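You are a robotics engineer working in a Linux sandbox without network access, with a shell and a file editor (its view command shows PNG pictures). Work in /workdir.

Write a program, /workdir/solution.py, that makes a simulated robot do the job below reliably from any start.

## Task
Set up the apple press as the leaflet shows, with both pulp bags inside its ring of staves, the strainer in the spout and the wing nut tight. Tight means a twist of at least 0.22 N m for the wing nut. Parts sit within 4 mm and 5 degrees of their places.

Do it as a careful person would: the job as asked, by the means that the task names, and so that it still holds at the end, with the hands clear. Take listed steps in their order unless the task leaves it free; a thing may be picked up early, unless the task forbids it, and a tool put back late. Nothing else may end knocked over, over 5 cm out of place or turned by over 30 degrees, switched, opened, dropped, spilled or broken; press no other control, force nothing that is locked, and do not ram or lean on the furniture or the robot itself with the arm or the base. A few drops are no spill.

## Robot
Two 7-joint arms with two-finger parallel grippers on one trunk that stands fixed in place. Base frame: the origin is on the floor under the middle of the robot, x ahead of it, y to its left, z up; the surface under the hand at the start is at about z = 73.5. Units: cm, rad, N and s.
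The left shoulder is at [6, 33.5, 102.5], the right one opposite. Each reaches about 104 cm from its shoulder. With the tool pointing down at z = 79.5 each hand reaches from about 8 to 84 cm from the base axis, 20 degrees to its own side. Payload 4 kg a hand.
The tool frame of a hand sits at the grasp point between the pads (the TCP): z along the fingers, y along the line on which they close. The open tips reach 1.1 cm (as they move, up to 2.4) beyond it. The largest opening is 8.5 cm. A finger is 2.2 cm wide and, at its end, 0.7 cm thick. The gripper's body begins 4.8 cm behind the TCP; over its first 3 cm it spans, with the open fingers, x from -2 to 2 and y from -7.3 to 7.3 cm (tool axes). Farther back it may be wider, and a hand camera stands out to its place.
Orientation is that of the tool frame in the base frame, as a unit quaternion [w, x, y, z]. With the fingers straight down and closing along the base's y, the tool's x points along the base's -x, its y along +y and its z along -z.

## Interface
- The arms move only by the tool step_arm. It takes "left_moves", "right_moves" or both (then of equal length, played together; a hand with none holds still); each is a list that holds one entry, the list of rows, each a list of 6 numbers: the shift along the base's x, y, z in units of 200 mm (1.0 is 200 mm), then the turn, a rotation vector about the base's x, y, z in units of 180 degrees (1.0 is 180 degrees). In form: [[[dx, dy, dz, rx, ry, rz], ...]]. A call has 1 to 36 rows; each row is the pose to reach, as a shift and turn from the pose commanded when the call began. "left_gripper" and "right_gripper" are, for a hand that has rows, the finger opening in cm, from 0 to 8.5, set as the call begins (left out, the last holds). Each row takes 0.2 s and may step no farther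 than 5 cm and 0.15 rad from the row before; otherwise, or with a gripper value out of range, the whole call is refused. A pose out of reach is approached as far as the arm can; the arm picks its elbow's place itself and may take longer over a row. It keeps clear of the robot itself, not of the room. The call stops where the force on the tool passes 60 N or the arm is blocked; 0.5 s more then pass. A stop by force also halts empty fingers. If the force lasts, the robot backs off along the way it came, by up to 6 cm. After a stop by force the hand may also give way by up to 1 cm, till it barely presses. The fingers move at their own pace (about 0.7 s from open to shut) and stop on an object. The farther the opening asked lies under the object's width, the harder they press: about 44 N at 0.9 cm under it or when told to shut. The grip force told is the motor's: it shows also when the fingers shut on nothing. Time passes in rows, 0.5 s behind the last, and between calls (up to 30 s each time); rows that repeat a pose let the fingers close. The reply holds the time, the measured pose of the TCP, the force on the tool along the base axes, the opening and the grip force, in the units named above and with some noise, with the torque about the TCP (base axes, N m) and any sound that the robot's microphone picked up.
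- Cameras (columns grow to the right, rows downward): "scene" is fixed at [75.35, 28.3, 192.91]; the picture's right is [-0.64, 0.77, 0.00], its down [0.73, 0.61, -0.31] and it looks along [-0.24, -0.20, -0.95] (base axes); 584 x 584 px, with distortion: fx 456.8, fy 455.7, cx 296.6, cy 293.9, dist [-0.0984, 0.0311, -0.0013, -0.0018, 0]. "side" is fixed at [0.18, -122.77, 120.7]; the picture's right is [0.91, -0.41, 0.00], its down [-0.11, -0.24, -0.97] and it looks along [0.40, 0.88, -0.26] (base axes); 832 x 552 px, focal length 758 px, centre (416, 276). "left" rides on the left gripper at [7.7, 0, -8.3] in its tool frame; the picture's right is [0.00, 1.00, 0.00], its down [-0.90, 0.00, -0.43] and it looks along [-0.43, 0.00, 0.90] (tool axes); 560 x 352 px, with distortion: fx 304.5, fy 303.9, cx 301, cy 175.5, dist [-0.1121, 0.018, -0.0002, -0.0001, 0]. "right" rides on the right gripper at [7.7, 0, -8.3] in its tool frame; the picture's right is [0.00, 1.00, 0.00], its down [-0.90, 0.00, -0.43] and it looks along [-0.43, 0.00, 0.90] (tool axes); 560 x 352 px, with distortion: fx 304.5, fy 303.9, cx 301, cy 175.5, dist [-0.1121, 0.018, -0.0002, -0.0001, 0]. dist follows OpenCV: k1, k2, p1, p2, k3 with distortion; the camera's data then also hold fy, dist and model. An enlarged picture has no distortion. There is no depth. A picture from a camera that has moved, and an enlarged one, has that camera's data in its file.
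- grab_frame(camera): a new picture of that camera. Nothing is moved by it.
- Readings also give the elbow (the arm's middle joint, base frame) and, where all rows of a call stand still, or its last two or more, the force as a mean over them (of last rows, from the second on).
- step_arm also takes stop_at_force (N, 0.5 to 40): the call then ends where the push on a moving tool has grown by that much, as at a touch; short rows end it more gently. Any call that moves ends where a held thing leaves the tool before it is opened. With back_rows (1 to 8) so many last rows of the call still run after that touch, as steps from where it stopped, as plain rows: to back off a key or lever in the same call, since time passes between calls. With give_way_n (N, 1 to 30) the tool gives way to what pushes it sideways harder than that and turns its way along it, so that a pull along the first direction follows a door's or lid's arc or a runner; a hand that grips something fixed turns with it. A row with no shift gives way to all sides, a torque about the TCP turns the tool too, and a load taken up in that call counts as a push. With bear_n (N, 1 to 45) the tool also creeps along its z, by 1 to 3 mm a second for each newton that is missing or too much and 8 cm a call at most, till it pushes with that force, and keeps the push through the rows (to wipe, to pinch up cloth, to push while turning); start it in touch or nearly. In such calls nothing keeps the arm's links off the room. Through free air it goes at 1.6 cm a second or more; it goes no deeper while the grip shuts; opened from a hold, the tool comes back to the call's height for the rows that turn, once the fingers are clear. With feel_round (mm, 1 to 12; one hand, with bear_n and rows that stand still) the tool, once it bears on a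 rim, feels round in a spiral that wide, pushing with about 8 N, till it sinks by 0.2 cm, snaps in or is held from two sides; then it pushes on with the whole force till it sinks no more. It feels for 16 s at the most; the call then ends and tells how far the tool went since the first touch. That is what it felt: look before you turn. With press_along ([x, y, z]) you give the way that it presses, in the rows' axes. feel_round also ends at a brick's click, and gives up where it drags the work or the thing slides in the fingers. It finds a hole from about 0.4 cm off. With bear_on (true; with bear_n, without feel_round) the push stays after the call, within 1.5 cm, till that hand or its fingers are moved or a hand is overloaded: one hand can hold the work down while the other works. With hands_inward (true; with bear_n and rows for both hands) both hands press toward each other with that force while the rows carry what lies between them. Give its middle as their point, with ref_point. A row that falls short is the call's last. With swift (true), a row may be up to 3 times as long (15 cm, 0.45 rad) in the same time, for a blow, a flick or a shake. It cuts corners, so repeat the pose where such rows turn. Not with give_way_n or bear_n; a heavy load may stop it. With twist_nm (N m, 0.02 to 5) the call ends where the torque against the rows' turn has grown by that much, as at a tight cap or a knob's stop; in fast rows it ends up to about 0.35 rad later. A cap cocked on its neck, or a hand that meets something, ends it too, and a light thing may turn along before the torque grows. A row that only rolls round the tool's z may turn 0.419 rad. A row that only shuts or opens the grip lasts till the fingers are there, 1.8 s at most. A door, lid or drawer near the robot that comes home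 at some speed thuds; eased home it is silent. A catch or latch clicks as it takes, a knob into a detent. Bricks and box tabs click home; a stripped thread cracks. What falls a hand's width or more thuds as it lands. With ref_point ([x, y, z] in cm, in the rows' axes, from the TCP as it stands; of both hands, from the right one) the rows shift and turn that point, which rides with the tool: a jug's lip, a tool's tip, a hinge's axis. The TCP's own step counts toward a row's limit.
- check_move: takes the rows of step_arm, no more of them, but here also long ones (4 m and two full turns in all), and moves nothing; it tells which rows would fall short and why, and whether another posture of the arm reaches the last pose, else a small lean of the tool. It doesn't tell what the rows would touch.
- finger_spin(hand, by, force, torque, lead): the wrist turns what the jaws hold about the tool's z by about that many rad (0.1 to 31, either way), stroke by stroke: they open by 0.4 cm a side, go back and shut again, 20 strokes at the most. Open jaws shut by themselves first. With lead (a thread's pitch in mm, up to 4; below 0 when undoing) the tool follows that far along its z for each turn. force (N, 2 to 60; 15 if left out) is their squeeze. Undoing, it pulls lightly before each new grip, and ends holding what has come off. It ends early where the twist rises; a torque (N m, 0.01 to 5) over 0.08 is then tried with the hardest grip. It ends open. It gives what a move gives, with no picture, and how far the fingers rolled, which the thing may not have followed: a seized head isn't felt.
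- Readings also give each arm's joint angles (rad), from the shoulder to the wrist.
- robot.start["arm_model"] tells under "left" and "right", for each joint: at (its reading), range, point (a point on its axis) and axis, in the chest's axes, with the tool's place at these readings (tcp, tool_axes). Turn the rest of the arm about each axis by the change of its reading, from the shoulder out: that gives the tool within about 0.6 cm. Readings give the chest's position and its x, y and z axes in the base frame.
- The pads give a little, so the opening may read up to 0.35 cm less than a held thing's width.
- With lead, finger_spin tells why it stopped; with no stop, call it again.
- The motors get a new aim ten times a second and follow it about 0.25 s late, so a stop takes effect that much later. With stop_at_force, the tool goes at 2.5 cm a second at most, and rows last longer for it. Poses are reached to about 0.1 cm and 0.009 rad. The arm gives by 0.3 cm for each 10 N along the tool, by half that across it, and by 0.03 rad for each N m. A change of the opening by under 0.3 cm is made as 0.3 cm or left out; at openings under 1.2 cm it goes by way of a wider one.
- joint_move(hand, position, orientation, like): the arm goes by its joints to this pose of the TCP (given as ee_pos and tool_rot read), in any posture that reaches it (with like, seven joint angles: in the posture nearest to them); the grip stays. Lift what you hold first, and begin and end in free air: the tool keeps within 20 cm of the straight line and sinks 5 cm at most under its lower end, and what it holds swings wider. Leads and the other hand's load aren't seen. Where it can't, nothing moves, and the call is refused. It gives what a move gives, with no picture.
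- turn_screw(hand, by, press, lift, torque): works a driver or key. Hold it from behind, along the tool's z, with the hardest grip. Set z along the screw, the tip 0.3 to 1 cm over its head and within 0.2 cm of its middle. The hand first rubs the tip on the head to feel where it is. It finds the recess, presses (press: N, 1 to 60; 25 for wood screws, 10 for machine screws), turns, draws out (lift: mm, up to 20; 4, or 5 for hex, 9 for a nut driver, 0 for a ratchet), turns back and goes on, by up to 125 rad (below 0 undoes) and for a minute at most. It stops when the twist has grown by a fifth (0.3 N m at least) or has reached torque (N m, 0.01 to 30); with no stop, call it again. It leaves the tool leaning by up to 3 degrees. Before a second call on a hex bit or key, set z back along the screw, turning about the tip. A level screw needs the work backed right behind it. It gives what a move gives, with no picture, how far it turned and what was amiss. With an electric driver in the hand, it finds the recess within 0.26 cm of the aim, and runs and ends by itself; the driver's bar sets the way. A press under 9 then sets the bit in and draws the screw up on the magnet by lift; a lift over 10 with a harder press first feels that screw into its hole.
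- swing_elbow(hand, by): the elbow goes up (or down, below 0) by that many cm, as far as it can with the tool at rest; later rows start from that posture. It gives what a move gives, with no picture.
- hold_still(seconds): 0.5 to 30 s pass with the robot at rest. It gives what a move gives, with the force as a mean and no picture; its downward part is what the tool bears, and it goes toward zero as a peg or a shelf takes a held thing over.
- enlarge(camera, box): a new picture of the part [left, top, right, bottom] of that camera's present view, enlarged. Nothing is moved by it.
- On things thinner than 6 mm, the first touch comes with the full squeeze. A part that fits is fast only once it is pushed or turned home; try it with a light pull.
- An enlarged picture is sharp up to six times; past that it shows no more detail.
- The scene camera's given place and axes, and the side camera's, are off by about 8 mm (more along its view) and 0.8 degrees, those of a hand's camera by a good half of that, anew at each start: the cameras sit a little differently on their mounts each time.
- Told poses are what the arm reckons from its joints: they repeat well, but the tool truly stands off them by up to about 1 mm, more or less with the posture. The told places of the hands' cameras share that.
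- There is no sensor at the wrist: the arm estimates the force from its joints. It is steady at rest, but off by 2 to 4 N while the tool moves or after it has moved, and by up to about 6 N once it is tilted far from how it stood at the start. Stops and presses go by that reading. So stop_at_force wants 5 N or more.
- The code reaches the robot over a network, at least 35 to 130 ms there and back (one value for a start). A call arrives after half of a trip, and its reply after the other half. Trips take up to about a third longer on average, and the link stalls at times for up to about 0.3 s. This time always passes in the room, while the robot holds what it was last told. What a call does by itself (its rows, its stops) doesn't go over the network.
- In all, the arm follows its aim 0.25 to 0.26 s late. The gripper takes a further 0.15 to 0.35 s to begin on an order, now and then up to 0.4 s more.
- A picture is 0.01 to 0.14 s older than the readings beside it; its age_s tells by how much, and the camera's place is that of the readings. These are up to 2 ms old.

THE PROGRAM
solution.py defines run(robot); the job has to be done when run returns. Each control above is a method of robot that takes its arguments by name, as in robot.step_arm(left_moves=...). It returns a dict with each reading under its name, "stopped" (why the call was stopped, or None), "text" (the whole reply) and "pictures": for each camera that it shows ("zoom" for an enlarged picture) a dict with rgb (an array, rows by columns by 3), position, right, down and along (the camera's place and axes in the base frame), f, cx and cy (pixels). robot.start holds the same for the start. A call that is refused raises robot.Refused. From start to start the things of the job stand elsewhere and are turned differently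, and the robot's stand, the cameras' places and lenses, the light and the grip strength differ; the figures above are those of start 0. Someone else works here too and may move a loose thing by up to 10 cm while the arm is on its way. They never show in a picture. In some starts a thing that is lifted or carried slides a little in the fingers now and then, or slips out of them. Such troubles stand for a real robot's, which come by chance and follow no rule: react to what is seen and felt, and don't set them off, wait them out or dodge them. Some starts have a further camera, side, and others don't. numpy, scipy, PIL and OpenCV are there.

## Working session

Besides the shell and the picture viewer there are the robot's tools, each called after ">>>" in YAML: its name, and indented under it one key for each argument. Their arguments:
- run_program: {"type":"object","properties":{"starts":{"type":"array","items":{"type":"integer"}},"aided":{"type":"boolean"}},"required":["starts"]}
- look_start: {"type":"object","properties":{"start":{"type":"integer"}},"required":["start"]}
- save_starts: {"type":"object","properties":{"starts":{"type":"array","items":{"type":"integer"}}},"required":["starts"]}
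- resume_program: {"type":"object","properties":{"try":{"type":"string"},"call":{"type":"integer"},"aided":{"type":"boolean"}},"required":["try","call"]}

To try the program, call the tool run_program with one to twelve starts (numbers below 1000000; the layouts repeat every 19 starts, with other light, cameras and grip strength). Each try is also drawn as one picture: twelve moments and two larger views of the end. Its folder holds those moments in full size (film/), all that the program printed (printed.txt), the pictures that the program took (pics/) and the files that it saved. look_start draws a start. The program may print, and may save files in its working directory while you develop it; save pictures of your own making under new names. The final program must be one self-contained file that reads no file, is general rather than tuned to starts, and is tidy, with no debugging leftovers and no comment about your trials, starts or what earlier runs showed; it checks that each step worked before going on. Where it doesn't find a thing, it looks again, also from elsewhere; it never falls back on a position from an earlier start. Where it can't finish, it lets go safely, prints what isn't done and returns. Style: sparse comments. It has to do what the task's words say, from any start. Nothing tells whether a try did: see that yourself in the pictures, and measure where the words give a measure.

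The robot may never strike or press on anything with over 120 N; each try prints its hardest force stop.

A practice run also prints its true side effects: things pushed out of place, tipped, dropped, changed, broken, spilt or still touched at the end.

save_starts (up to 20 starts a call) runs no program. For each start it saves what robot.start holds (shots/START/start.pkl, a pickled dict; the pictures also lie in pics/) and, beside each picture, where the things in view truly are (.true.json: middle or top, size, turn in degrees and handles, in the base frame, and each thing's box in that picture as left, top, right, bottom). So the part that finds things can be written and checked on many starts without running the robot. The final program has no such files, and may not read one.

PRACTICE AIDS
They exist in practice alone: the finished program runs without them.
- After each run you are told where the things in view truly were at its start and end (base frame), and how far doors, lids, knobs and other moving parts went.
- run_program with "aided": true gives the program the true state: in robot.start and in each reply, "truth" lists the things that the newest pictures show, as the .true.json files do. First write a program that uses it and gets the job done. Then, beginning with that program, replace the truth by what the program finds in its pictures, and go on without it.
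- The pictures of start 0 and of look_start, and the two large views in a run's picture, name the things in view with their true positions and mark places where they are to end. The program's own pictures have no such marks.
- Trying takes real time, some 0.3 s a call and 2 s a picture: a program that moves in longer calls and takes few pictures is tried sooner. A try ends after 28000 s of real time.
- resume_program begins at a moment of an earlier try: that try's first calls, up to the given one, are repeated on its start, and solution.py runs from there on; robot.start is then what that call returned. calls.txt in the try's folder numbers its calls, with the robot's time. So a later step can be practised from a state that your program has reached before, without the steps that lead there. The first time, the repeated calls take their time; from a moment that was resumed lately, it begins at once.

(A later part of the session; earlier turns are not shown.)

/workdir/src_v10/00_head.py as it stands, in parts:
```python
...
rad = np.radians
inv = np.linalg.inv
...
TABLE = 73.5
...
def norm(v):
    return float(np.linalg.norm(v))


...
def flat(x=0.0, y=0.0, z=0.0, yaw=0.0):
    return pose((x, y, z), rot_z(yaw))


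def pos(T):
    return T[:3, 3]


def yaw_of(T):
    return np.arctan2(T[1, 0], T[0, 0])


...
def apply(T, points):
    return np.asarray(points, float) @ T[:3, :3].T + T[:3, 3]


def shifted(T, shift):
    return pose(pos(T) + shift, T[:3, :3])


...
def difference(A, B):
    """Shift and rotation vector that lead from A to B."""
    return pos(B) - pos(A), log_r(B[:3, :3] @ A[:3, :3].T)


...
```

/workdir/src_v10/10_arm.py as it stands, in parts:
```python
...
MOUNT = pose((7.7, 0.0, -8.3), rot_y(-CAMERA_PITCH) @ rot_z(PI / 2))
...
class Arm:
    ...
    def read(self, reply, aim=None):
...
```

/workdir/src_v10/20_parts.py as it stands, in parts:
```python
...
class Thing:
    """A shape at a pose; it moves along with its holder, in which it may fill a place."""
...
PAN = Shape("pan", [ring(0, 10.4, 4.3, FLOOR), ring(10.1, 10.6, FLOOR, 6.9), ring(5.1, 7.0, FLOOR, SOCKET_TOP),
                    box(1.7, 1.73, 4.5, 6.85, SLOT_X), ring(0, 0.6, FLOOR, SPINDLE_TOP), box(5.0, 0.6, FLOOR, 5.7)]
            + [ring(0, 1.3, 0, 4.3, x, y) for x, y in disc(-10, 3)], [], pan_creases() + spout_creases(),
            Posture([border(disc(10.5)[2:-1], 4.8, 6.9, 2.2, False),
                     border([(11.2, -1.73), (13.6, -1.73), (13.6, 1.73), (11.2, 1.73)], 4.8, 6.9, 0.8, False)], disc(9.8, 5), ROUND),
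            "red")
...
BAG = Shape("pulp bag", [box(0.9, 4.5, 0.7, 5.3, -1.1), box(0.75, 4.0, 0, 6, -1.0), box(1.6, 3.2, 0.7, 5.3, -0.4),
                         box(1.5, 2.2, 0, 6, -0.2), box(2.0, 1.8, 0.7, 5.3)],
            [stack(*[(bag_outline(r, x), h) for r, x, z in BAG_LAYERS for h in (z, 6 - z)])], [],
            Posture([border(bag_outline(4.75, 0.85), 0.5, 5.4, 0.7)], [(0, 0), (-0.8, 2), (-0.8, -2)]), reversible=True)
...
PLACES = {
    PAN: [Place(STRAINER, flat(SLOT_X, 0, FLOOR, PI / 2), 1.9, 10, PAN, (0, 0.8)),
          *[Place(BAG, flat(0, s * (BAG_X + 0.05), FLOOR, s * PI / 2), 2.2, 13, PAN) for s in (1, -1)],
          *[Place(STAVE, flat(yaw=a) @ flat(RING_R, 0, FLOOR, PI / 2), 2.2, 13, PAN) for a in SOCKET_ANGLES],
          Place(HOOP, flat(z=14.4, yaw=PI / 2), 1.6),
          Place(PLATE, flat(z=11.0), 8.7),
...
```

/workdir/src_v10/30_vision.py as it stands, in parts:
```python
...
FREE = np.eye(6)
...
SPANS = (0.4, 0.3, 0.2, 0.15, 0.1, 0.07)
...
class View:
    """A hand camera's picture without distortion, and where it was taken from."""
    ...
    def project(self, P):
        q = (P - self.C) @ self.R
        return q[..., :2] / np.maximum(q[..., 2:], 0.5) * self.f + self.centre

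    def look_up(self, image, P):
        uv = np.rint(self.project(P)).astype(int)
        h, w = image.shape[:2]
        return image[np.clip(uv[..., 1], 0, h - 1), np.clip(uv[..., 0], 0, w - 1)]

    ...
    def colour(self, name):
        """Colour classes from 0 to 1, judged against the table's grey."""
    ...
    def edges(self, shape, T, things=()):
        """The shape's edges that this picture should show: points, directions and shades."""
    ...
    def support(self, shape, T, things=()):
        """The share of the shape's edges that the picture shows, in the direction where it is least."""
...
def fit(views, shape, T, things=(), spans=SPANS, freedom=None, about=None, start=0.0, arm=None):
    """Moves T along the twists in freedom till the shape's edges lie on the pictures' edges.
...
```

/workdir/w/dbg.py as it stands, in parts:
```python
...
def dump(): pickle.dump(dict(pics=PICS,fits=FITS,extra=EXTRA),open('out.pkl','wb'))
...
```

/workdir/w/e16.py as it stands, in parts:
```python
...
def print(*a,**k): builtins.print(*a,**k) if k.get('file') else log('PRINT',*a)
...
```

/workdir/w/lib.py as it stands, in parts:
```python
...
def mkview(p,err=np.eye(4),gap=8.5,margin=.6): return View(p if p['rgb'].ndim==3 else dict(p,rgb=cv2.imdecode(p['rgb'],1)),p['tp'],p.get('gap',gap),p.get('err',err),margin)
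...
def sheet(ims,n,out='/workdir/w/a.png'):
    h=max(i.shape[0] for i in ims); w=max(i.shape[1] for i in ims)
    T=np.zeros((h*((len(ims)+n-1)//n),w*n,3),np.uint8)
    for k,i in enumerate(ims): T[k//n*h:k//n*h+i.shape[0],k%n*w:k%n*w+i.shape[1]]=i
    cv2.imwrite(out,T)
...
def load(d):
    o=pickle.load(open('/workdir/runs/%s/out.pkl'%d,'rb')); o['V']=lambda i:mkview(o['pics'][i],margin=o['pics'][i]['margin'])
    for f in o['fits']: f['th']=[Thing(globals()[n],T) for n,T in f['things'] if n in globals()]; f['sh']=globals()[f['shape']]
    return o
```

View /workdir/w/b.png

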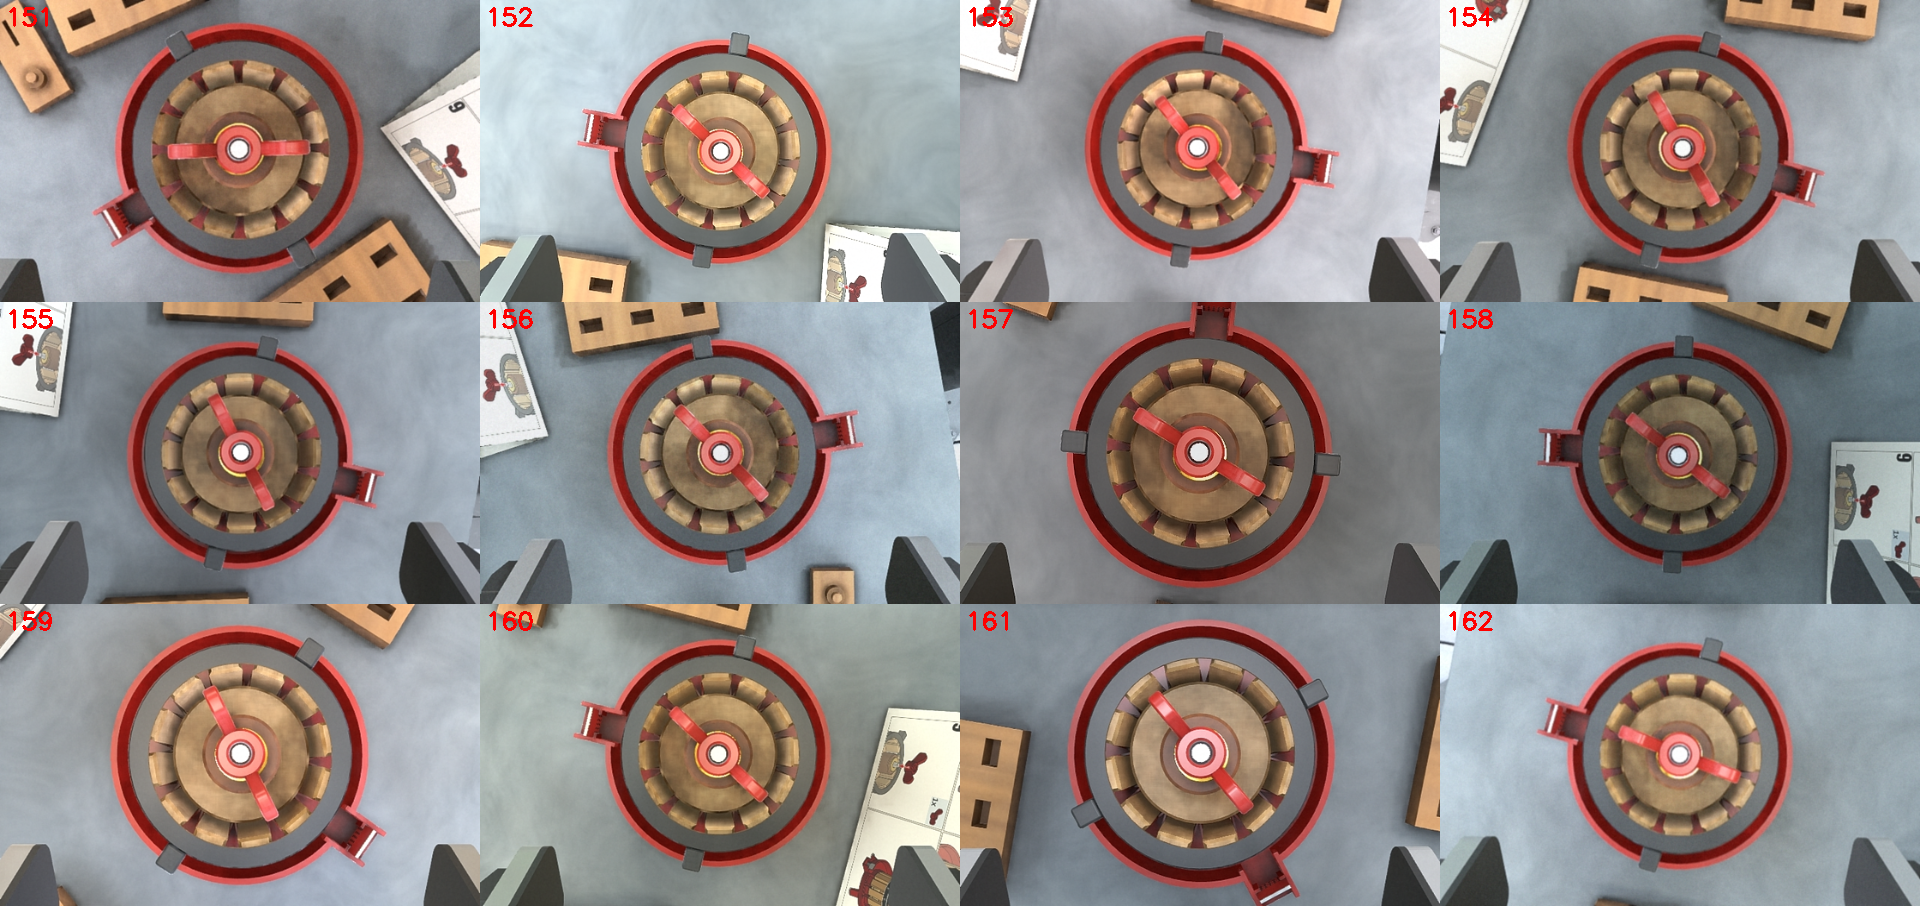

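```bash
cd /workdir; sed -n 1,4p runs/049_start151/calls.txt; awk '$1>=82 && $1<=175' runs/049_start151/calls.txt | grep -E 'enlarge|grab|gripper' | cut -c1-110 | head -70; ls runs/049_start151/pics | grep png | sed -n 20,60p | tr '\n' ' '; cat runs/049_start151/pics/681_zoom.json; cat w/s40.py
```

```text
1 7.2 s joint_move
2 17.5 s joint_move
3 17.6 s grab_frame
4 19.6 s joint_move
82 211.2 s enlarge
90 227.3 s enlarge
95 246.2 s enlarge
105 274.3 s enlarge
107 275.6 s enlarge
112 292.7 s enlarge
117 306.1 s enlarge
126 326.9 s enlarge
128 328.2 s enlarge
133 345.1 s enlarge
135 346.4 s enlarge
143 364.6 s enlarge
151 386.8 s enlarge
159 403.3 s enlarge
161 404.7 s enlarge
166 418.4 s enlarge
174 438.2 s enlarge
052_zoom.png 054_zoom.png 057_zoom.png 059_zoom.png 063_zoom.png 065_zoom.png 068_zoom.png 070_zoom.png 072_zoom.png 075_zoom.png 077_zoom.png 079_zoom.png 084_zoom.png 089_zoom.png 101_zoom.png 103_zoom.png 112_zoom.png 118_zoom.png 131_zoom.png 133_zoom.png 139_zoom.png 145_zoom.png 155_zoom.png 157_zoom.png 163_zoom.png 165_zoom.png 174_zoom.png 183_zoom.png 192_zoom.png 194_zoom.png 199_zoom.png 208_zoom.png 217_zoom.png 219_zoom.png 225_zoom.png 232_zoom.png 241_zoom.png 243_zoom.png 248_zoom.png 256_zoom.png 264_zoom.png {"position": [65.44, 1.52, 122.94], "right": [0.8673, -0.4977, -0.0025], "down": [-0.4977, -0.8673, 0.0021], "along": [-0.0032, -0.0006, -1.0], "f": 568.4, "cx": 284.1, "cy": 166.5, "age_s": 0.131}import glob,re,numpy as np,collections
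rows=collections.defaultdict(list)
for f in sorted(glob.glob('/workdir/runs/03[4-8]_start*/log.txt')):
    L=open(f).read().split('\n'); cur=None
    for i,l in enumerate(L):
        m=re.search(r'PLAN pulp bag (\w+) cost \S+ w (\S+) g (\d+) (\w+).*-> (\w+) \((\S+) (\S+) (\S+) y(\S+) t(\S+)\)',l)
        if m: cur=dict(g=int(m[3]),to=m[5],src=m[4],hy=float(m[9]),hp=np.array([float(m[6]),float(m[7])]),run=f.split('/')[3]); continue
        if 'PLAN' in l: cur=None
        if cur and cur['to']=='pan':
            m=re.search(r'HOLD pulp bag.*p(\S+) y(\S+)\)',l)
            if m: cur['p'],cur['y']=float(m[1]),float(m[2])
            if 'LOWERED pulp' in l: cur['low']=1
            m=re.search(r'fit pulp bag pics \S+ \((\S+) (\S+) 78.50 y(\S+) t0.0\) moved \[ *(\S+) +(\S+) .*\] \[.* (\S+) *\] sup (\S+)',l)
            if m and cur.get('low'):
                y=np.radians(float(m[3])); d=np.array([float(m[4]),float(m[5])]); n=np.array([np.cos(y),np.sin(y)]); t=np.array([-n[1],n[0]])
                s=np.sign((cur['hp']-[float(m[1]),float(m[2])])@t)
                rows[cur['g']].append((s*float(m[6]),s*cur.get('y',0),d@n,s*d@t,float(m[7]))); cur=None
np.set_printoptions(precision=2,suppress=True)
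al=[]
for g,r in sorted(rows.items()):
    r=np.array(r); al+=list(r); print(g,len(r),'mean',r.mean(0),'sd',r.std(0),'max',abs(r[:,0]).max())
al=np.array(al); print(len(al),al.mean(0),al.std(0),np.corrcoef(al[:,0],al[:,1])[0,1]); print(np.histogram(al[:,0],np.arange(-7,8))[0])
```

```bash
cd /workdir/w; cat > t55.py <<'E'
from lib import *
import json,sys
def view(f):
    p=json.load(open(f[:-4]+'.json')); p['rgb']=cv2.imread(f)[:,:,::-1]
    u,_,vt=np.linalg.svd(np.array([p['right'],p['down'],p['along']],float).T); R=u@vt@MOUNT[:3,:3].T
    return View(p,np.array(p['position'])-R@pos(MOUNT),3.0,np.eye(4),.6)
fs=sorted(glob.glob('/workdir/runs/049_start151/pics/*zoom.png')); fs=[f for f in fs if 100<=int(f.split('/')[-1][:3])<=470]
T0=flat(65.5,1.62,TABLE,rad(-179)); ims=[]
for f in fs:
    v=view(f)
    if norm((v.C-pos(T0))[:2])>16: continue
    T=fit([v],PAN,T0,(),(.5,.4,.3,.2,.15,.1,.08),FREE*[1,1,.01,.01,.01,1]); out=[]
    for pl in PLACES[PAN][1:3]:
        B=fit([v],BAG,T@pl.local,[Thing(PAN,T)]); d=difference(T@pl.local,B)
        out.append('%5.1f deg %s s%.2f'%(np.degrees(d[1][2]),d[0][:2].round(2),v.support(BAG,B,[Thing(PAN,T)])))
    print(f.split('/')[-1][:3],'pan %.2f s%.2f'%(np.degrees(yaw_of(T)),v.support(PAN,T)),*out,sep=' | ')
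    if f.split('/')[-1][:3] in('133','139','157','163','165','192'): ims.append(cv2.putText(v.rgb[:,:,::-1].copy(),f.split('/')[-1][:3],(4,20),0,.7,(0,0,255),2))
sheet(ims,3)
E
python t55.py | head -32
```

```text
131 | pan -178.57 s0.69 |   0.0 deg [0. 0.] s0.00 |   0.0 deg [0. 0.] s0.00
133 | pan -178.93 s0.76 |  -0.4 deg [-0.13 -0.11] s0.01 |   1.0 deg [-0.47 -0.14] s0.00
139 | pan -179.03 s0.80 |   1.1 deg [-0.07 -0.06] s0.94 |   0.1 deg [-0.47 -0.16] s0.02
155 | pan -178.81 s0.71 |   0.0 deg [0. 0.] s0.10 |   0.0 deg [0. 0.] s0.00
157 | pan -178.91 s0.67 |  -0.8 deg [-0.02 -0.12] s0.94 |  -0.5 deg [0.01 0.2 ] s0.01
163 | pan -179.33 s0.86 |   0.0 deg [0. 0.] s0.00 |   0.0 deg [0. 0.] s0.00
165 | pan -179.22 s0.73 |  -0.5 deg [ 0.01 -0.12] s0.94 |  -0.2 deg [-0.34  0.14] s0.00
174 | pan -178.81 s0.60 |   0.3 deg [-0.07 -0.09] s0.95 |  -0.3 deg [-0.08  0.21] s0.95
192 | pan -178.68 s0.30 |  -2.7 deg [0.12 0.05] s0.76 |  -5.5 deg [0.34 0.02] s0.00
194 | pan 179.95 s0.34 |   0.3 deg [ 0.12 -0.18] s0.45 |  -4.1 deg [ 0.17 -0.13] s0.78
199 | pan -176.87 s0.46 | -10.2 deg [-0.13  0.46] s0.56 |  -7.4 deg [ 0.31 -0.04] s0.88
217 | pan -178.92 s0.41 |   1.2 deg [-0.04 -0.07] s0.75 |  -6.8 deg [0.11 0.25] s0.30
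219 | pan -178.09 s0.40 |  -0.7 deg [0.23 0.01] s0.72 |  -6.4 deg [0.01 0.28] s0.43
225 | pan -178.80 s0.59 |  -1.2 deg [0.1 0. ] s0.90 |  -3.4 deg [0.28 0.08] s0.85
241 | pan -178.09 s0.20 |   8.8 deg [ 0.06 -0.31] s0.73 |   5.7 deg [0.02 0.32] s0.18
243 | pan -175.34 s0.21 |   0.6 deg [-0.43 -0.48] s0.86 |   0.9 deg [-0.05  0.22] s0.04
248 | pan -176.70 s0.26 |  -0.8 deg [-0.05 -0.16] s0.21 |  -7.2 deg [0.02 0.3 ] s0.00
264 | pan -178.78 s0.53 |  -1.7 deg [-0.19 -0.12] s0.83 |   1.6 deg [-0.12  0.26] s0.68
267 | pan -178.94 s0.51 |   0.5 deg [-0.09 -0.12] s0.83 |  -0.9 deg [0.29 0.02] s0.27
275 | pan -178.86 s0.40 |  -0.1 deg [-0.    0.17] s-0.00 |   1.7 deg [ 0.69 -0.26] s0.35
292 | pan -178.92 s0.43 |  -3.0 deg [-0.24  0.09] s0.67 |   3.7 deg [0.31 0.49] s0.12
294 | pan -177.83 s0.35 |  -1.0 deg [-0.49  0.26] s0.53 |  -1.4 deg [0.27 0.25] s0.02
301 | pan -177.80 s0.25 |   0.4 deg [-0.07  0.21] s0.00 |  -1.7 deg [-0.44  0.25] s0.00
317 | pan -178.88 s0.53 |  -0.2 deg [-0.08 -0.17] s0.86 |  -4.5 deg [0.21 0.23] s0.86
319 | pan -178.88 s0.44 |   2.8 deg [-0.24  0.06] s0.58 |  -4.9 deg [0.15 0.21] s0.23
324 | pan -178.96 s0.44 |   2.7 deg [0.04 0.06] s0.91 |  -5.1 deg [0.05 0.21] s0.29
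341 | pan -179.52 s0.47 |  -1.8 deg [-0.09  0.07] s0.91 |   0.3 deg [-0.32  0.14] s0.45
343 | pan -178.75 s0.32 |  -0.3 deg [-0.18  0.23] s0.60 |   4.8 deg [-0.28 -0.17] s0.14
349 | pan -178.38 s0.17 |  -2.0 deg [-0.12  0.05] s0.14 |  -0.6 deg [0.22 0.34] s-0.00
362 | pan 179.52 s0.12 |  -7.5 deg [-0.08 -0.09] s0.45 |   0.0 deg [0. 0.] s0.56
364 | pan -178.67 s0.29 |   1.8 deg [ 0.11 -0.1 ] s0.76 |   0.8 deg [0.12 0.07] s0.73
370 | pan -177.31 s0.18 |   0.8 deg [-0.07 -0.05] s0.28 |  -2.2 deg [-0.04  0.12] s0.18
```

View /workdir/w/a.png

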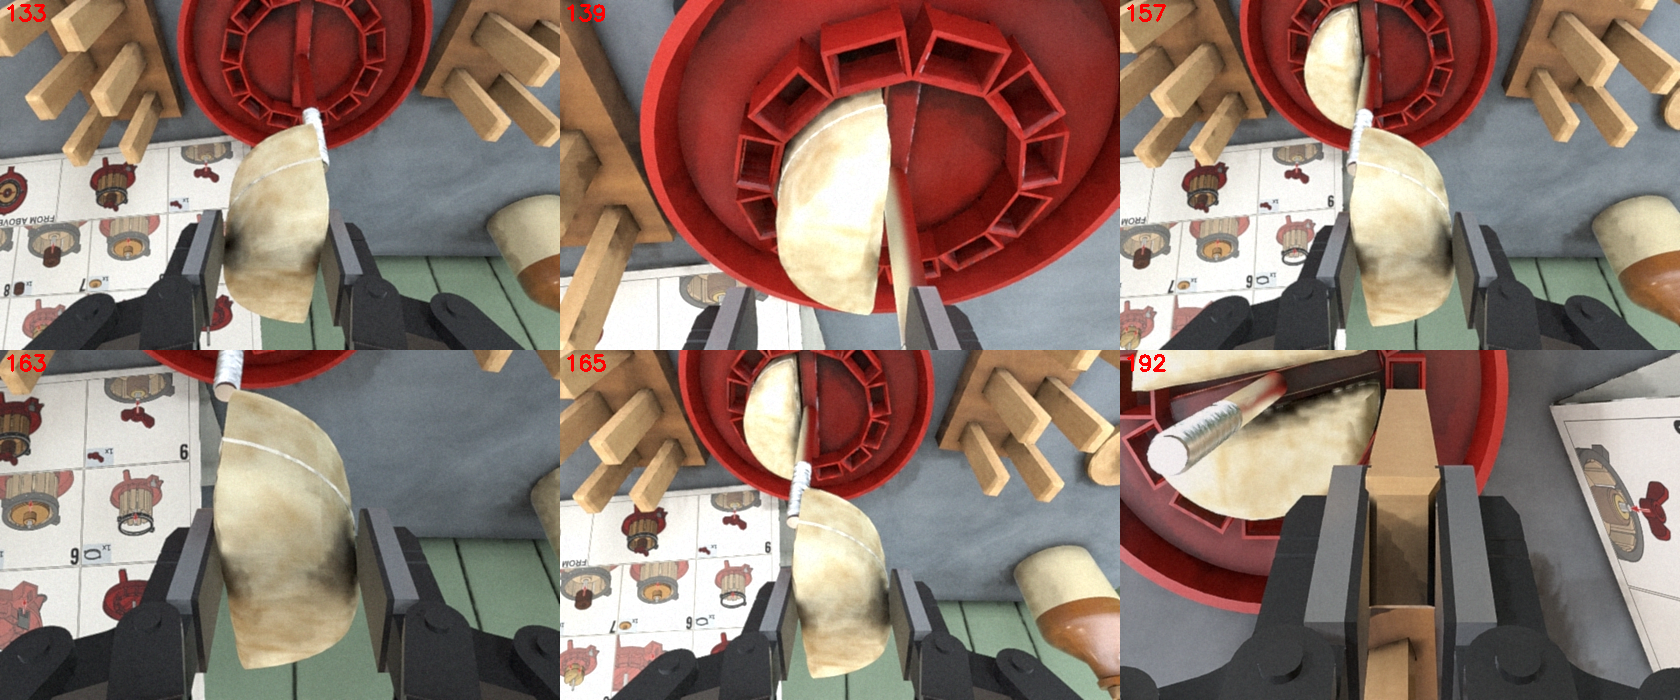

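```bash
cd /workdir/w; cat > t56.py <<'E'
exec(open('t55.py').read().split("fs=sorted")[0])
T0=flat(65.5,1.62,TABLE,rad(-179)); ims=[]
for n in (174,199,225,317):
    v=view('/workdir/runs/049_start151/pics/%d_zoom.png'%n)
    T=fit([v],PAN,T0,(),(.5,.4,.3,.2,.15,.1,.08),FREE*[1,1,.01,.01,.01,1]) if n==174 else T0
    th=[Thing(PAN,T)]; H=T@PLACES[PAN][2].local; im=cv2.resize(v.rgb[:,:,::-1],None,fx=1.6,fy=1.6,interpolation=cv2.INTER_CUBIC)
    for name,B in (('home',H),('-5',shifted(H,[.25,.13,0])@flat(yaw=rad(-5)))):
        F=fit([v],BAG,B,th); G=fit([v],BAG,B,th,SPANS,FREE); d=difference(H,F); e=difference(H,G)
        print(n,name,'s%.2f'%v.support(BAG,B,th),'-> %.1f'%np.degrees(d[1][2]),d[0].round(2),'s%.2f'%v.support(BAG,F,th),'| free',np.degrees(e[1]).round(1),e[0].round(2),'s%.2f'%v.support(BAG,G,th))
        for p in (v.project(v.edges(BAG,B,th)[:,:3])+.5)*1.6-.5: cv2.circle(im,(int(p[0]*16),int(p[1]*16)),20,(0,255,0) if name=='home' else (255,0,0),-1,cv2.LINE_AA,4)
    ims.append(cv2.putText(im,str(n),(4,20),0,.7,(0,0,255),2))
sheet(ims,2)
E
python t56.py; awk '$1>=124 && $1<=152' ../runs/049_start151/calls.txt | tr '\n' ';'
```

```text
174 home s0.65 -> -0.3 [-0.08  0.21  0.  ] s0.95 | free [-8.1  7.1 -7.6] [-0.39 -0.39  0.35] s0.88
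174 -5 s0.93 -> -5.0 [0.08 0.18 0.  ] s0.94 | free [-1.5  6.5 -4.3] [-0.28  0.12  0.21] s0.94
199 home s0.40 -> -5.2 [ 0.11 -0.1   0.  ] s0.09 | free [-0.3 -3.5 -4.9] [-0.   -0.11  0.03] s0.85
199 -5 s0.12 -> -5.2 [ 0.11 -0.1   0.  ] s0.09 | free [ 3.4 -3.8 -4.7] [0.12 0.2  0.05] s0.12
225 home s0.56 -> -3.1 [0.22 0.18 0.  ] s0.85 | free [-4.1  4.1  0.2] [-0.14 -0.13  0.03] s0.64
225 -5 s0.80 -> -3.5 [0.23 0.21 0.  ] s0.85 | free [  5.7 -11.9  -7.3] [0.91 0.5  0.11] s0.00
317 home s0.24 -> -0.9 [-0.02  0.34  0.  ] s0.84 | free [ 1.   1.3 -2. ] [-0.09  0.4   0.06] s0.84
317 -5 s0.85 -> -4.5 [0.16 0.34 0.  ] s0.86 | free [ 0.5 -0.1 -4.7] [0.18 0.36 0.04] s0.87
124 325.5 s step_arm;125 326.8 s step_arm;126 326.9 s enlarge;127 328.1 s step_arm;128 328.2 s enlarge;129 335.3 s step_arm;130 340.3 s step_arm;131 343.7 s step_arm;132 344.9 s step_arm;133 345.1 s enlarge;134 346.3 s step_arm;135 346.4 s enlarge;136 353.4 s step_arm;137 354.5 s step_arm;138 355.5 s step_arm;139 356.5 s step_arm;140 361.3 s step_arm;141 362.7 s step_arm;142 364.5 s step_arm;143 364.6 s enlarge;144 369.1 s step_arm;145 373.0 s joint_move;146 376.5 s joint_move;147 378.6 s step_arm;148 382.2 s joint_move;149 385.5 s joint_move;150 386.7 s step_arm;151 386.8 s enlarge;152 389.8 s step_arm;
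```

View /workdir/w/a.png

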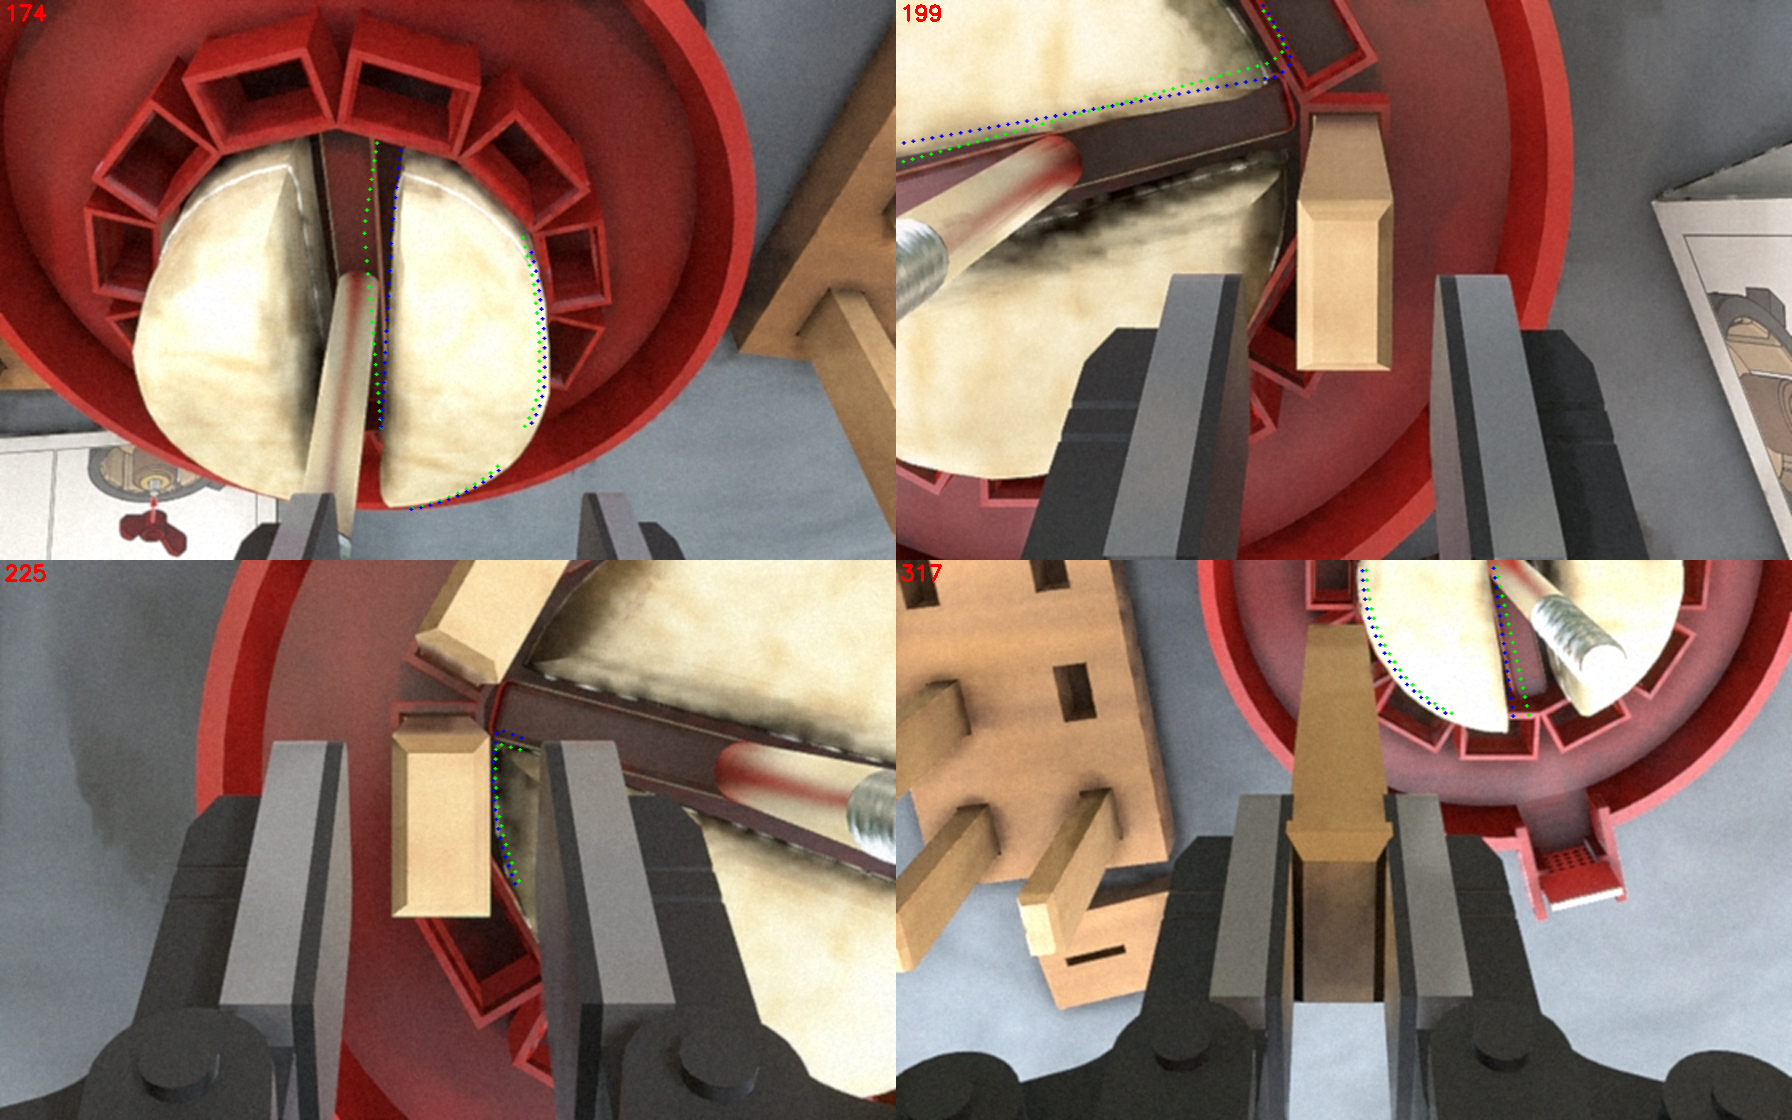

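```bash
cd /workdir
sed -n '/^def fit(/,/^def fit_leaning/p' src/30_vision.py; sed -n 1,16p src/30_vision.py; grep -n "^def " src/00_head.py src/30_vision.py | cut -d: -f3 | tr '\n' ' '
```

```text
def fit(views, shape, T, things=(), spans=SPANS, freedom=None, about=None, start=0.0, arm=None):
    """Moves T along the twists in freedom till the shape's edges lie on the pictures' edges.

    The size of a twist tells how likely that move is. With arm, that hand's camera error is fitted too."""
    if freedom is None:
        freedom = ON_TABLE if shape.period or abs(T[2, 2]) < 0.999 else ON_TABLE[:2]
    pivot = apply(T, shape.middle) if about is None else about
    n = len(freedom)
    total = np.zeros(n) + start
    for span in spans:
        twist, rows, offsets = total @ freedom, [], []
        for view in views:
            E = view.edges(shape, twisted(T, twist, pivot), things)
            if not len(E):
                continue
            m, offset, found = view.match(E, span)
            J = np.c_[m, np.cross(E[:, :3] - pivot - twist[:3], m)] @ freedom.T
            if arm:
                J = np.c_[J, -m @ view.R, -np.cross(E[:, :3] - view.C, m) @ view.R]
            rows.append(J[found])
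            offsets.append(offset[found])
        if sum(map(len, rows)) < 12:
            break
        J, e = np.vstack(rows), np.concatenate(offsets)
        x = np.zeros(J.shape[1])
        for _ in range(8):
            w = 1 / (1 + ((e - J @ x) / (0.35 * span)) ** 2) ** 2
            x = np.linalg.solve(J.T @ (J * w[:, None]) + 0.02 * np.eye(len(x)), J.T @ (w * e) - 0.02 * np.r_[total, 0 * x[n:]])
        total += x[:n]
        if arm:
            arm.cam_error = arm.cam_error @ pose(x[n:-3], rot_v(x[-3:]))
            for view in views:
                view.correct(arm.cam_error)
    return twisted(T, total @ freedom, pivot)


def best_of(views, shape, T, poses, things, step):
    """Of poses near T, about step apart, the index of the one whose edges the pictures support most."""
    moves, scores = np.array(poses) @ inv(T), np.zeros(len(poses))
    for view in views:
        E = view.edges(shape, T, things)
        grain = view.grain(max(0.8, 0.5 * step * view.f / norm(pos(T) - view.C)))
        for i in range(0, len(moves) if len(E) else 0, 500):
            M = moves[i:i + 500]
            P, Q = [X @ M[:, :3, :3].transpose(0, 2, 1) + M[:, None, :3, 3] for X in (E[:, :3], E[:, :3] + 0.01 * E[:, 3:6])]
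            scores[i:i + 500] += view.backing(grain, P, view.headings(P, Q)).sum(1)
    return int(scores.argmax())


def best_shift(views, shape, T, things, half, step):
    poses = [shifted(T, (x, y, 0)) for x, y in grid((0, 0), half, step)]
    return poses[best_of(views, shape, T, poses, things, step)]


def rough_calibration(views, T):
    """The pan's pose and the camera's error that roughly explain where each picture shows the pan."""
    poses = [shifted(T, (x, y, 0)) @ flat(yaw=a) for x, y in grid((0, 0), 3.0, 0.2) for a in rad([-6, -3, 0, 3, 6])]
    seen = [poses[best_of([view], PAN, T, poses, (), 0.25)] for view in views]
    rows = [np.r_[m[:2], -np.cross(pos(T) + SOCKET_TOP * UP - view.C, m) @ view.R[:, :2], m @ pos(P - T)]
            for view, P in zip(views, seen) for m in view.R.T[:2]]
    x, y, *turn = np.linalg.lstsq(np.array(rows)[:, :4], np.array(rows)[:, 4], rcond=None)[0]
    return shifted(T, (x, y, 0)) @ flat(yaw=np.median([yaw_of(inv(T) @ P) for P in seen])), pose(R=rot_v((*turn, 0)))


def fit_leaning(views, shape, T, things):

# ---------------------------------------------------------------- vision

FREE = np.eye(6)
ON_TABLE = FREE[[0, 1, 5]]
SPANS = (0.4, 0.3, 0.2, 0.15, 0.1, 0.07)
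MID_TABLE = stack((grid((53, 15), (11, 45), 0.5), TABLE))


def ramp(x, low, high):
    return np.clip((x - low) / (high - low), 0, 1)


class View:
    """A hand camera's picture without distortion, and where it was taken from."""

def rot_z(a) def rot_y(a) def rot_v(v) def log_r(R) def wrap(a, period=2 * PI) def norm(v) def unit(v) def pose(p=(0, 0, 0), R=np.eye(3)) def flat(x=0.0, y=0.0, z=0.0, yaw=0.0) def pos(T) def yaw_of(T) def tilt_of(T) def apply(T, points) def shifted(T, shift) def raised(T, height) def turned(T, turn, point) def twisted(T, twist, point) def difference(A, B) def blend(A, B, t) def between(stations, step, turn_step) def lattice(*axes) def grid(centre, half, step) def hand_rot(yaw, pitch=0.0) def ramp(x, low, high) def fit(views, shape, T, things=(), spans=SPANS, freedom=None, about=None, start=0.0, arm=None) def best_of(views, shape, T, poses, things, step) def best_shift(views, shape, T, things, half, step) def rough_calibration(views, T) def fit_leaning(views, shape, T, things) def evidence(views, shape, T, things) def template_scores(views, colour, borders, places, yaw, margin) def search(views, shape, centre, half, things=(), count=3) def best_backed(views, shape, found, things) def hoop_pose(views, T, things) def holes_down(views, T, things) 
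```

```bash
cd /workdir/w; cat > t57.py <<'E'
from lib import *
import json
def view(f,gap):
    p=json.load(open(f[:-4]+'.json')); p['rgb']=cv2.imread(f)[:,:,::-1]
    u,_,vt=np.linalg.svd(np.array([p['right'],p['down'],p['along']],float).T); R=u@vt@MOUNT[:3,:3].T
    p['tp']=np.array(p['position'])-R@pos(MOUNT); p['gap']=gap; p['margin']=.5
    return p
TR={'049_start151':(64.3,1.6,-89,[(65.5,-1.3,-88),(65.7,4.6,86)]),'049_start152':(54.5,2.1,-90,[(55.7,-.8,-88),(55.8,5.0,89)]),
'049_start153':(55.6,8.3,-89,[(56.8,5.4,-92),(56.9,11.2,90)]),'049_start154':(53.1,4.7,-97,[(54.7,7.3,84),(53.9,1.6,-95)]),
'049_start155':(55.5,10.6,-94,[(57,13.2,85),(56.8,7.6,-90)]),'049_start156':(50,12.5,-91,[(51.2,15.3,88),(51.3,9.5,-90)]),
'049_start157':(45.6,14.6,-176,[(42.9,13.2,-176),(48.7,13.6,5)]),'049_start158':(52.3,3.1,-83,[(53.9,.4,-80),(53.4,6,96)]),
'049_start159':(67.5,2.8,-95,[(69.1,5.5,84),(68.6,-.2,-92)]),'049_start160':(54.7,4,-94,[(56.2,6.7,85),(55.6,1.1,-93)]),
'049_start161':(60.9,-.4,-82,[(61.9,2.5,96),(62.5,-3.1,-81)]),'049_start162':(51,9.9,-96,[(52.6,12.6,83),(51.9,6.8,-97)]),
'044_start150':(60.6,16.2,89,[(59.4,19.3,91),(59.4,13.5,-91)]),
'042_start139':(52.3,3.1,-83,[(53.9,.5,-80),(53.2,6.2,96)]),'043_start140':(67.5,2.8,-95,[(69.1,5.5,84),(68.5,0,-94)]),
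'043_start141':(54.7,4,-94,[(56.3,6.7,86),(55.9,1.1,-93)]),'043_start143':(51,9.9,-96,[(52.7,12.6,83),(51.9,6.8,-97)]),
'043_start145':(55.9,-.7,-82,[(56.7,2.4,98),(57.5,-3.4,-82)]),'043_start146':(64.4,13.7,-92,[(65.9,16.4,86),(65.6,10.7,-90)]),
'043_start148':(63.2,16.7,-96,[(64.8,19.3,83),(64.1,13.6,-93)]),'043_start149':(65,12.9,-85,[(65.8,15.9,97),(66.5,10,-84)]),
'043_start131':(60.6,16.2,89,[(59.6,19.1,88),(59.2,13.3,-93)]),'043_start135':(53.1,4.7,-97,[(54.6,7.5,84),(53.8,1.7,-96)])}
D=[]
for r,(x,y,a,bags) in TR.items():
    T0=flat(x,y,TABLE,rad(a-90))@flat(-1.2); got={}
    for f in sorted(glob.glob('/workdir/runs/%s/pics/*zoom.png'%r),key=lambda f:int(f.split('/')[-1].split('_')[0])):
        n=int(f.split('/')[-1].split('_')[0])
        if not 100<n<260: continue
        p=view(f,4.3); tp=p['tp']
        if norm((tp-pos(T0))[:2])>6 or not 88.6<tp[2]<91: continue
        k=int(np.argmin([norm((tp-pos(T0@pl.local))[:2]) for pl in PLACES[PAN][1:3]])); got[k]=(n,p)
    for k,(n,p) in sorted(got.items(),key=lambda kv:kv[1][0]):
        v=mkview(p,margin=.5); T=fit([v],PAN,T0,(),(.5,.4,.3,.2,.15,.1,.08),FREE*[1,1,.01,.01,.01,1]); H=T0@PLACES[PAN][1+k].local
        bx,by,ba=min(bags,key=lambda b:norm(b[:2]-pos(H)[:2])); tr=(ba-a+90)%180-90
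        side=np.sign(apply(inv(H),p['tp'])[1])
        D.append(dict(r=r,n=n,p=p,T=T,k=k,tr=tr,side=side,off=(np.array([bx,by])-pos(H)[:2])@H[:2,:2],second=len([d for d in D if d['r']==r])))
pickle.dump(D,open('bags.pkl','wb')); print(len(D)); e=np.array([d['tr']*d['side'] for d in D]); print(e,e.mean(),e.std())
O=np.array([d['off']*[1,d['side']] for d in D]); print(O.mean(0),O.std(0),np.linalg.norm(O,axis=1).max())
E
python t57.py
```

```text
46
[-1. -5. -2. -1. -1. -3. -2.  1. -4. -1. -1. -1.  1.  0. -3. -1. -3. -1. -1. -1. -1. -2.  1. -1. -0.  2. -3. -1. -1. -1. -1.  0.  1. -1.  0. -0. -2. -2. -3. -1. -1.  2.
  2. -1. -1.  1.] -0.9565217391304348 1.4884558929237992
[ 0.027 -0.069] [0.093 0.107] 0.31048955414412766
```

```bash
cd /workdir/w; cat > t58.py <<'E'
from lib import *
D=pickle.load(open('bags.pkl','rb'))
def shade(v,B,th,d):
    E=v.edges(BAG,B,th); P=E[:,:3]; m=np.cross(E[:,3:6],v.C-P); m/=np.linalg.norm(m,axis=1)[:,None]
    m*=np.sign(((P-apply(B,BAG.middle))*m).sum(1))[:,None]
    return P-d*m,P+d*m
def contrast(v,B,th,d=.12):
    I,O=shade(v,B,th,d); g=np.log(v.img[...,1]+10); return np.clip(v.look_up(g,I)-v.look_up(g,O),-.5,.8).mean()
def redc(v,B,th,d=.12):
    I,O=shade(v,B,th,d); g=v.colour('red'); return (v.look_up(g,O)-v.look_up(g,I)).mean()
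R=collections.defaultdict(list)
for d in D:
    v=mkview(d['p'],margin=.5); T=d['T']; th=[Thing(PAN,T)]+[Thing(BAG,T@PLACES[PAN][2-d['k']].local)]*d['second']; H=T@PLACES[PAN][1+d['k']].local
    ang=lambda B: np.degrees(difference(H,B)[1][2])
    F=[fit([v],BAG,H@flat(x,0,0,rad(a)),th) for a in (0,-3,3,-6,6) for x in (0,.2)]
    R['now'].append(ang(F[0]))
    for name,f in (('sup',lambda B:v.support(BAG,B,th)),('con',lambda B:contrast(v,B,th)),('red',lambda B:redc(v,B,th))):
        R[name].append(ang(max(F,key=f)))
    R['tr'].append(d['tr'])
    if np.ptp([ang(B) for B in F])>1.5 or abs(ang(F[0])-d['tr'])>1.5: print(d['r'],d['n'],d['tr'],sorted({('%.0f'%ang(B),'%.2f'%v.support(BAG,B,th),'%.2f'%contrast(v,B,th)) for B in F}))
for k in R: e=np.array(R[k])-R['tr']; print(k,'rms %.2f max %.1f'%(np.sqrt((e**2).mean()),abs(e).max()),'bias %.2f'%(e*[d['side'] for d in D]).mean())
E
python t58.py | cut -c1-230
```

```text
049_start151 139 1 [('-8', '0.39', '0.43'), ('1', '0.96', '0.68')]
049_start151 174 -5 [('-0', '0.76', '0.41'), ('-0', '0.78', '0.41'), ('-0', '0.78', '0.42'), ('-1', '0.76', '0.45'), ('-2', '0.85', '0.42'), ('-3', '0.84', '0.37'), ('-5', '0.91', '0.70')]
049_start152 165 2 [('-8', '0.50', '0.44'), ('0', '0.96', '0.66'), ('0', '0.96', '0.67')]
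049_start152 191 -1 [('-3', '0.40', '0.13'), ('-5', '0.89', '0.05'), ('-8', '0.40', '0.23'), ('-8', '0.58', '0.21'), ('2', '0.45', '0.07'), ('2', '0.46', '0.07'), ('3', '0.46', '0.03'), ('3', '0.46', '0.05'), ('3', '0.49', '0.03')
049_start153 128 -1 [('-3', '0.95', '0.60'), ('-3', '0.95', '0.61'), ('-3', '0.96', '0.60'), ('-3', '0.96', '0.61'), ('3', '0.78', '0.59')]
049_start153 153 -3 [('-0', '0.94', '0.69'), ('-1', '0.82', '0.66'), ('-1', '0.86', '0.66'), ('-3', '0.90', '0.64'), ('0', '0.94', '0.66'), ('8', '0.56', '0.28')]
049_start154 138 2 [('-1', '0.71', '0.54'), ('-1', '0.73', '0.53'), ('-1', '0.73', '0.54'), ('2', '0.88', '0.49'), ('2', '0.88', '0.50'), ('4', '0.65', '0.46')]
049_start154 162 1 [('-1', '0.60', '0.47'), ('-10', '0.58', '0.31'), ('-10', '0.60', '0.09'), ('-2', '0.02', '0.14'), ('1', '0.16', '0.50'), ('4', '0.71', '0.57'), ('4', '0.72', '0.57')]
049_start155 147 4 [('-0', '0.37', '0.19'), ('-2', '0.31', '0.21'), ('-2', '0.31', '0.22'), ('-2', '0.39', '0.16'), ('-2', '0.40', '0.16'), ('-4', '0.21', '0.19'), ('2', '0.51', '0.51'), ('9', '0.08', '0.02')]
049_start155 196 -1 [('-1', '0.01', '0.03'), ('-3', '0.06', '0.12'), ('-7', '0.08', '0.07'), ('-8', '0.08', '0.09'), ('1', '0.06', '0.18'), ('1', '0.06', '0.19'), ('10', '0.08', '0.11'), ('10', '0.09', '0.10'), ('11', '0.09', '0.1
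049_start156 153 -1 [('-1', '0.46', '0.59'), ('-1', '0.46', '0.60'), ('-1', '0.47', '0.60'), ('10', '0.57', '0.36'), ('4', '0.53', '0.38')]
049_start157 138 1 [('-3', '0.96', '0.69'), ('-3', '0.96', '0.70'), ('-3', '0.96', '0.71'), ('7', '0.49', '0.37')]
049_start157 162 0 [('-1', '0.96', '0.68'), ('11', '0.60', '0.44')]
049_start158 130 3 [('-7', '0.48', '0.33'), ('1', '0.81', '0.67'), ('1', '0.81', '0.68')]
049_start158 155 -1 [('-1', '0.98', '0.66'), ('-1', '0.98', '0.67'), ('-2', '0.86', '0.57'), ('-2', '0.91', '0.56'), ('2', '0.83', '0.62')]
049_start159 135 3 [('-11', '0.70', '0.53'), ('2', '0.91', '0.65')]
049_start159 161 -1 [('-1', '0.91', '0.60'), ('-1', '0.91', '0.61'), ('-1', '0.94', '0.59'), ('6', '0.68', '0.44')]
049_start160 133 1 [('-3', '0.71', '0.53'), ('1', '0.75', '0.55'), ('1', '0.80', '0.56'), ('1', '0.94', '0.51'), ('2', '0.94', '0.61')]
049_start160 159 -1 [('-1', '0.07', '0.15'), ('1', '0.93', '0.60'), ('5', '0.76', '0.55')]
049_start161 132 1 [('-4', '0.53', '0.40'), ('2', '0.94', '0.67'), ('2', '0.94', '0.68')]
049_start161 156 -2 [('-2', '0.78', '0.28'), ('-3', '0.39', '0.14'), ('-4', '0.23', '0.11'), ('0', '0.83', '0.54'), ('0', '0.93', '0.50'), ('0', '0.93', '0.51')]
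049_start162 155 -1 [('-3', '0.20', '0.10'), ('-6', '0.17', '0.04'), ('-6', '0.20', '0.05'), ('2', '0.24', '0.33'), ('2', '0.64', '0.37'), ('2', '0.68', '0.49'), ('2', '0.69', '0.34'), ('2', '0.72', '0.34')]
044_start150 132 0 [('0', '0.76', '0.66'), ('0', '0.76', '0.67'), ('9', '0.63', '0.41')]
042_start139 132 3 [('-1', '0.15', '0.26'), ('-1', '0.33', '0.27'), ('-1', '0.35', '0.26'), ('-1', '0.36', '0.27'), ('-1', '0.37', '0.26'), ('-1', '0.39', '0.26'), ('-1', '0.47', '0.21'), ('-3', '0.29', '0.20'), ('3', '0.07', '0.0
042_start139 159 -1 [('-2', '0.54', '0.26'), ('-2', '0.55', '0.25'), ('-2', '0.55', '0.26'), ('-2', '0.55', '0.27'), ('2', '0.38', '0.09'), ('7', '0.56', '0.38'), ('7', '0.68', '0.38'), ('8', '0.58', '0.33')]
043_start141 157 0 [('-0', '0.98', '0.60'), ('-6', '0.35', '0.20'), ('-7', '0.41', '0.29'), ('-7', '0.65', '0.38'), ('-8', '0.43', '0.27'), ('10', '0.25', '0.08'), ('10', '0.29', '0.03')]
043_start143 133 -1 [('-1', '0.96', '0.62'), ('-8', '0.47', '0.36')]
043_start145 139 0 [('-12', '0.50', '0.42'), ('-2', '0.87', '0.64'), ('-2', '0.90', '0.65'), ('-3', '0.89', '0.65'), ('-3', '0.90', '0.65'), ('4', '0.68', '0.56')]
043_start145 186 0 [('-8', '0.58', '0.38'), ('0', '0.94', '0.59'), ('2', '0.95', '0.60'), ('2', '0.95', '0.61')]
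043_start146 128 2 [('-1', '0.73', '0.38'), ('-1', '0.73', '0.39'), ('-1', '0.76', '0.38'), ('3', '0.11', '0.24'), ('3', '0.39', '0.28'), ('6', '0.61', '0.43'), ('6', '0.64', '0.43')]
043_start146 156 -2 [('-7', '0.06', '0.04'), ('-8', '0.11', '0.07'), ('-8', '0.16', '0.07'), ('0', '0.25', '0.19'), ('2', '0.37', '0.30'), ('2', '0.37', '0.31'), ('5', '0.29', '0.22'), ('5', '0.29', '0.23')]
043_start148 130 3 [('-1', '0.67', '0.40'), ('-1', '0.68', '0.39'), ('-1', '0.68', '0.40'), ('-1', '0.72', '0.36'), ('6', '0.76', '0.47'), ('7', '0.78', '0.45'), ('8', '0.78', '0.46')]
043_start148 154 -1 [('-0', '0.46', '0.27'), ('-0', '0.46', '0.28'), ('3', '0.78', '0.46'), ('3', '0.81', '0.47')]
043_start149 151 1 [('-1', '0.69', '0.25'), ('-1', '0.69', '0.26'), ('-2', '0.71', '0.29'), ('5', '0.78', '0.40'), ('9', '0.71', '0.40'), ('9', '0.71', '0.41')]
043_start149 177 2 [('-2', '0.62', '0.08'), ('-2', '0.62', '0.09'), ('-6', '0.69', '0.23'), ('10', '0.60', '0.36'), ('2', '0.42', '0.50'), ('3', '0.75', '0.66'), ('3', '0.77', '0.66')]
043_start131 130 -2 [('-1', '0.71', '0.56'), ('-2', '0.82', '0.68'), ('-2', '0.86', '0.69'), ('-2', '0.88', '0.69'), ('12', '0.59', '0.43')]
043_start131 154 -1 [('-5', '0.73', '0.50'), ('-9', '0.82', '0.46'), ('0', '0.72', '0.50'), ('0', '0.72', '0.51'), ('0', '0.73', '0.50'), ('0', '0.73', '0.52')]
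043_start135 130 1 [('-1', '0.94', '0.67'), ('-1', '0.94', '0.68'), ('5', '0.56', '0.40')]
now rms 2.74 max 8.3 bias 0.48
sup rms 3.48 max 11.0 bias 0.75
con rms 2.74 max 8.2 bias 0.29
red rms 2.83 max 11.3 bias 0.34
tr rms 0.00 max 0.0 bias 0.00
```

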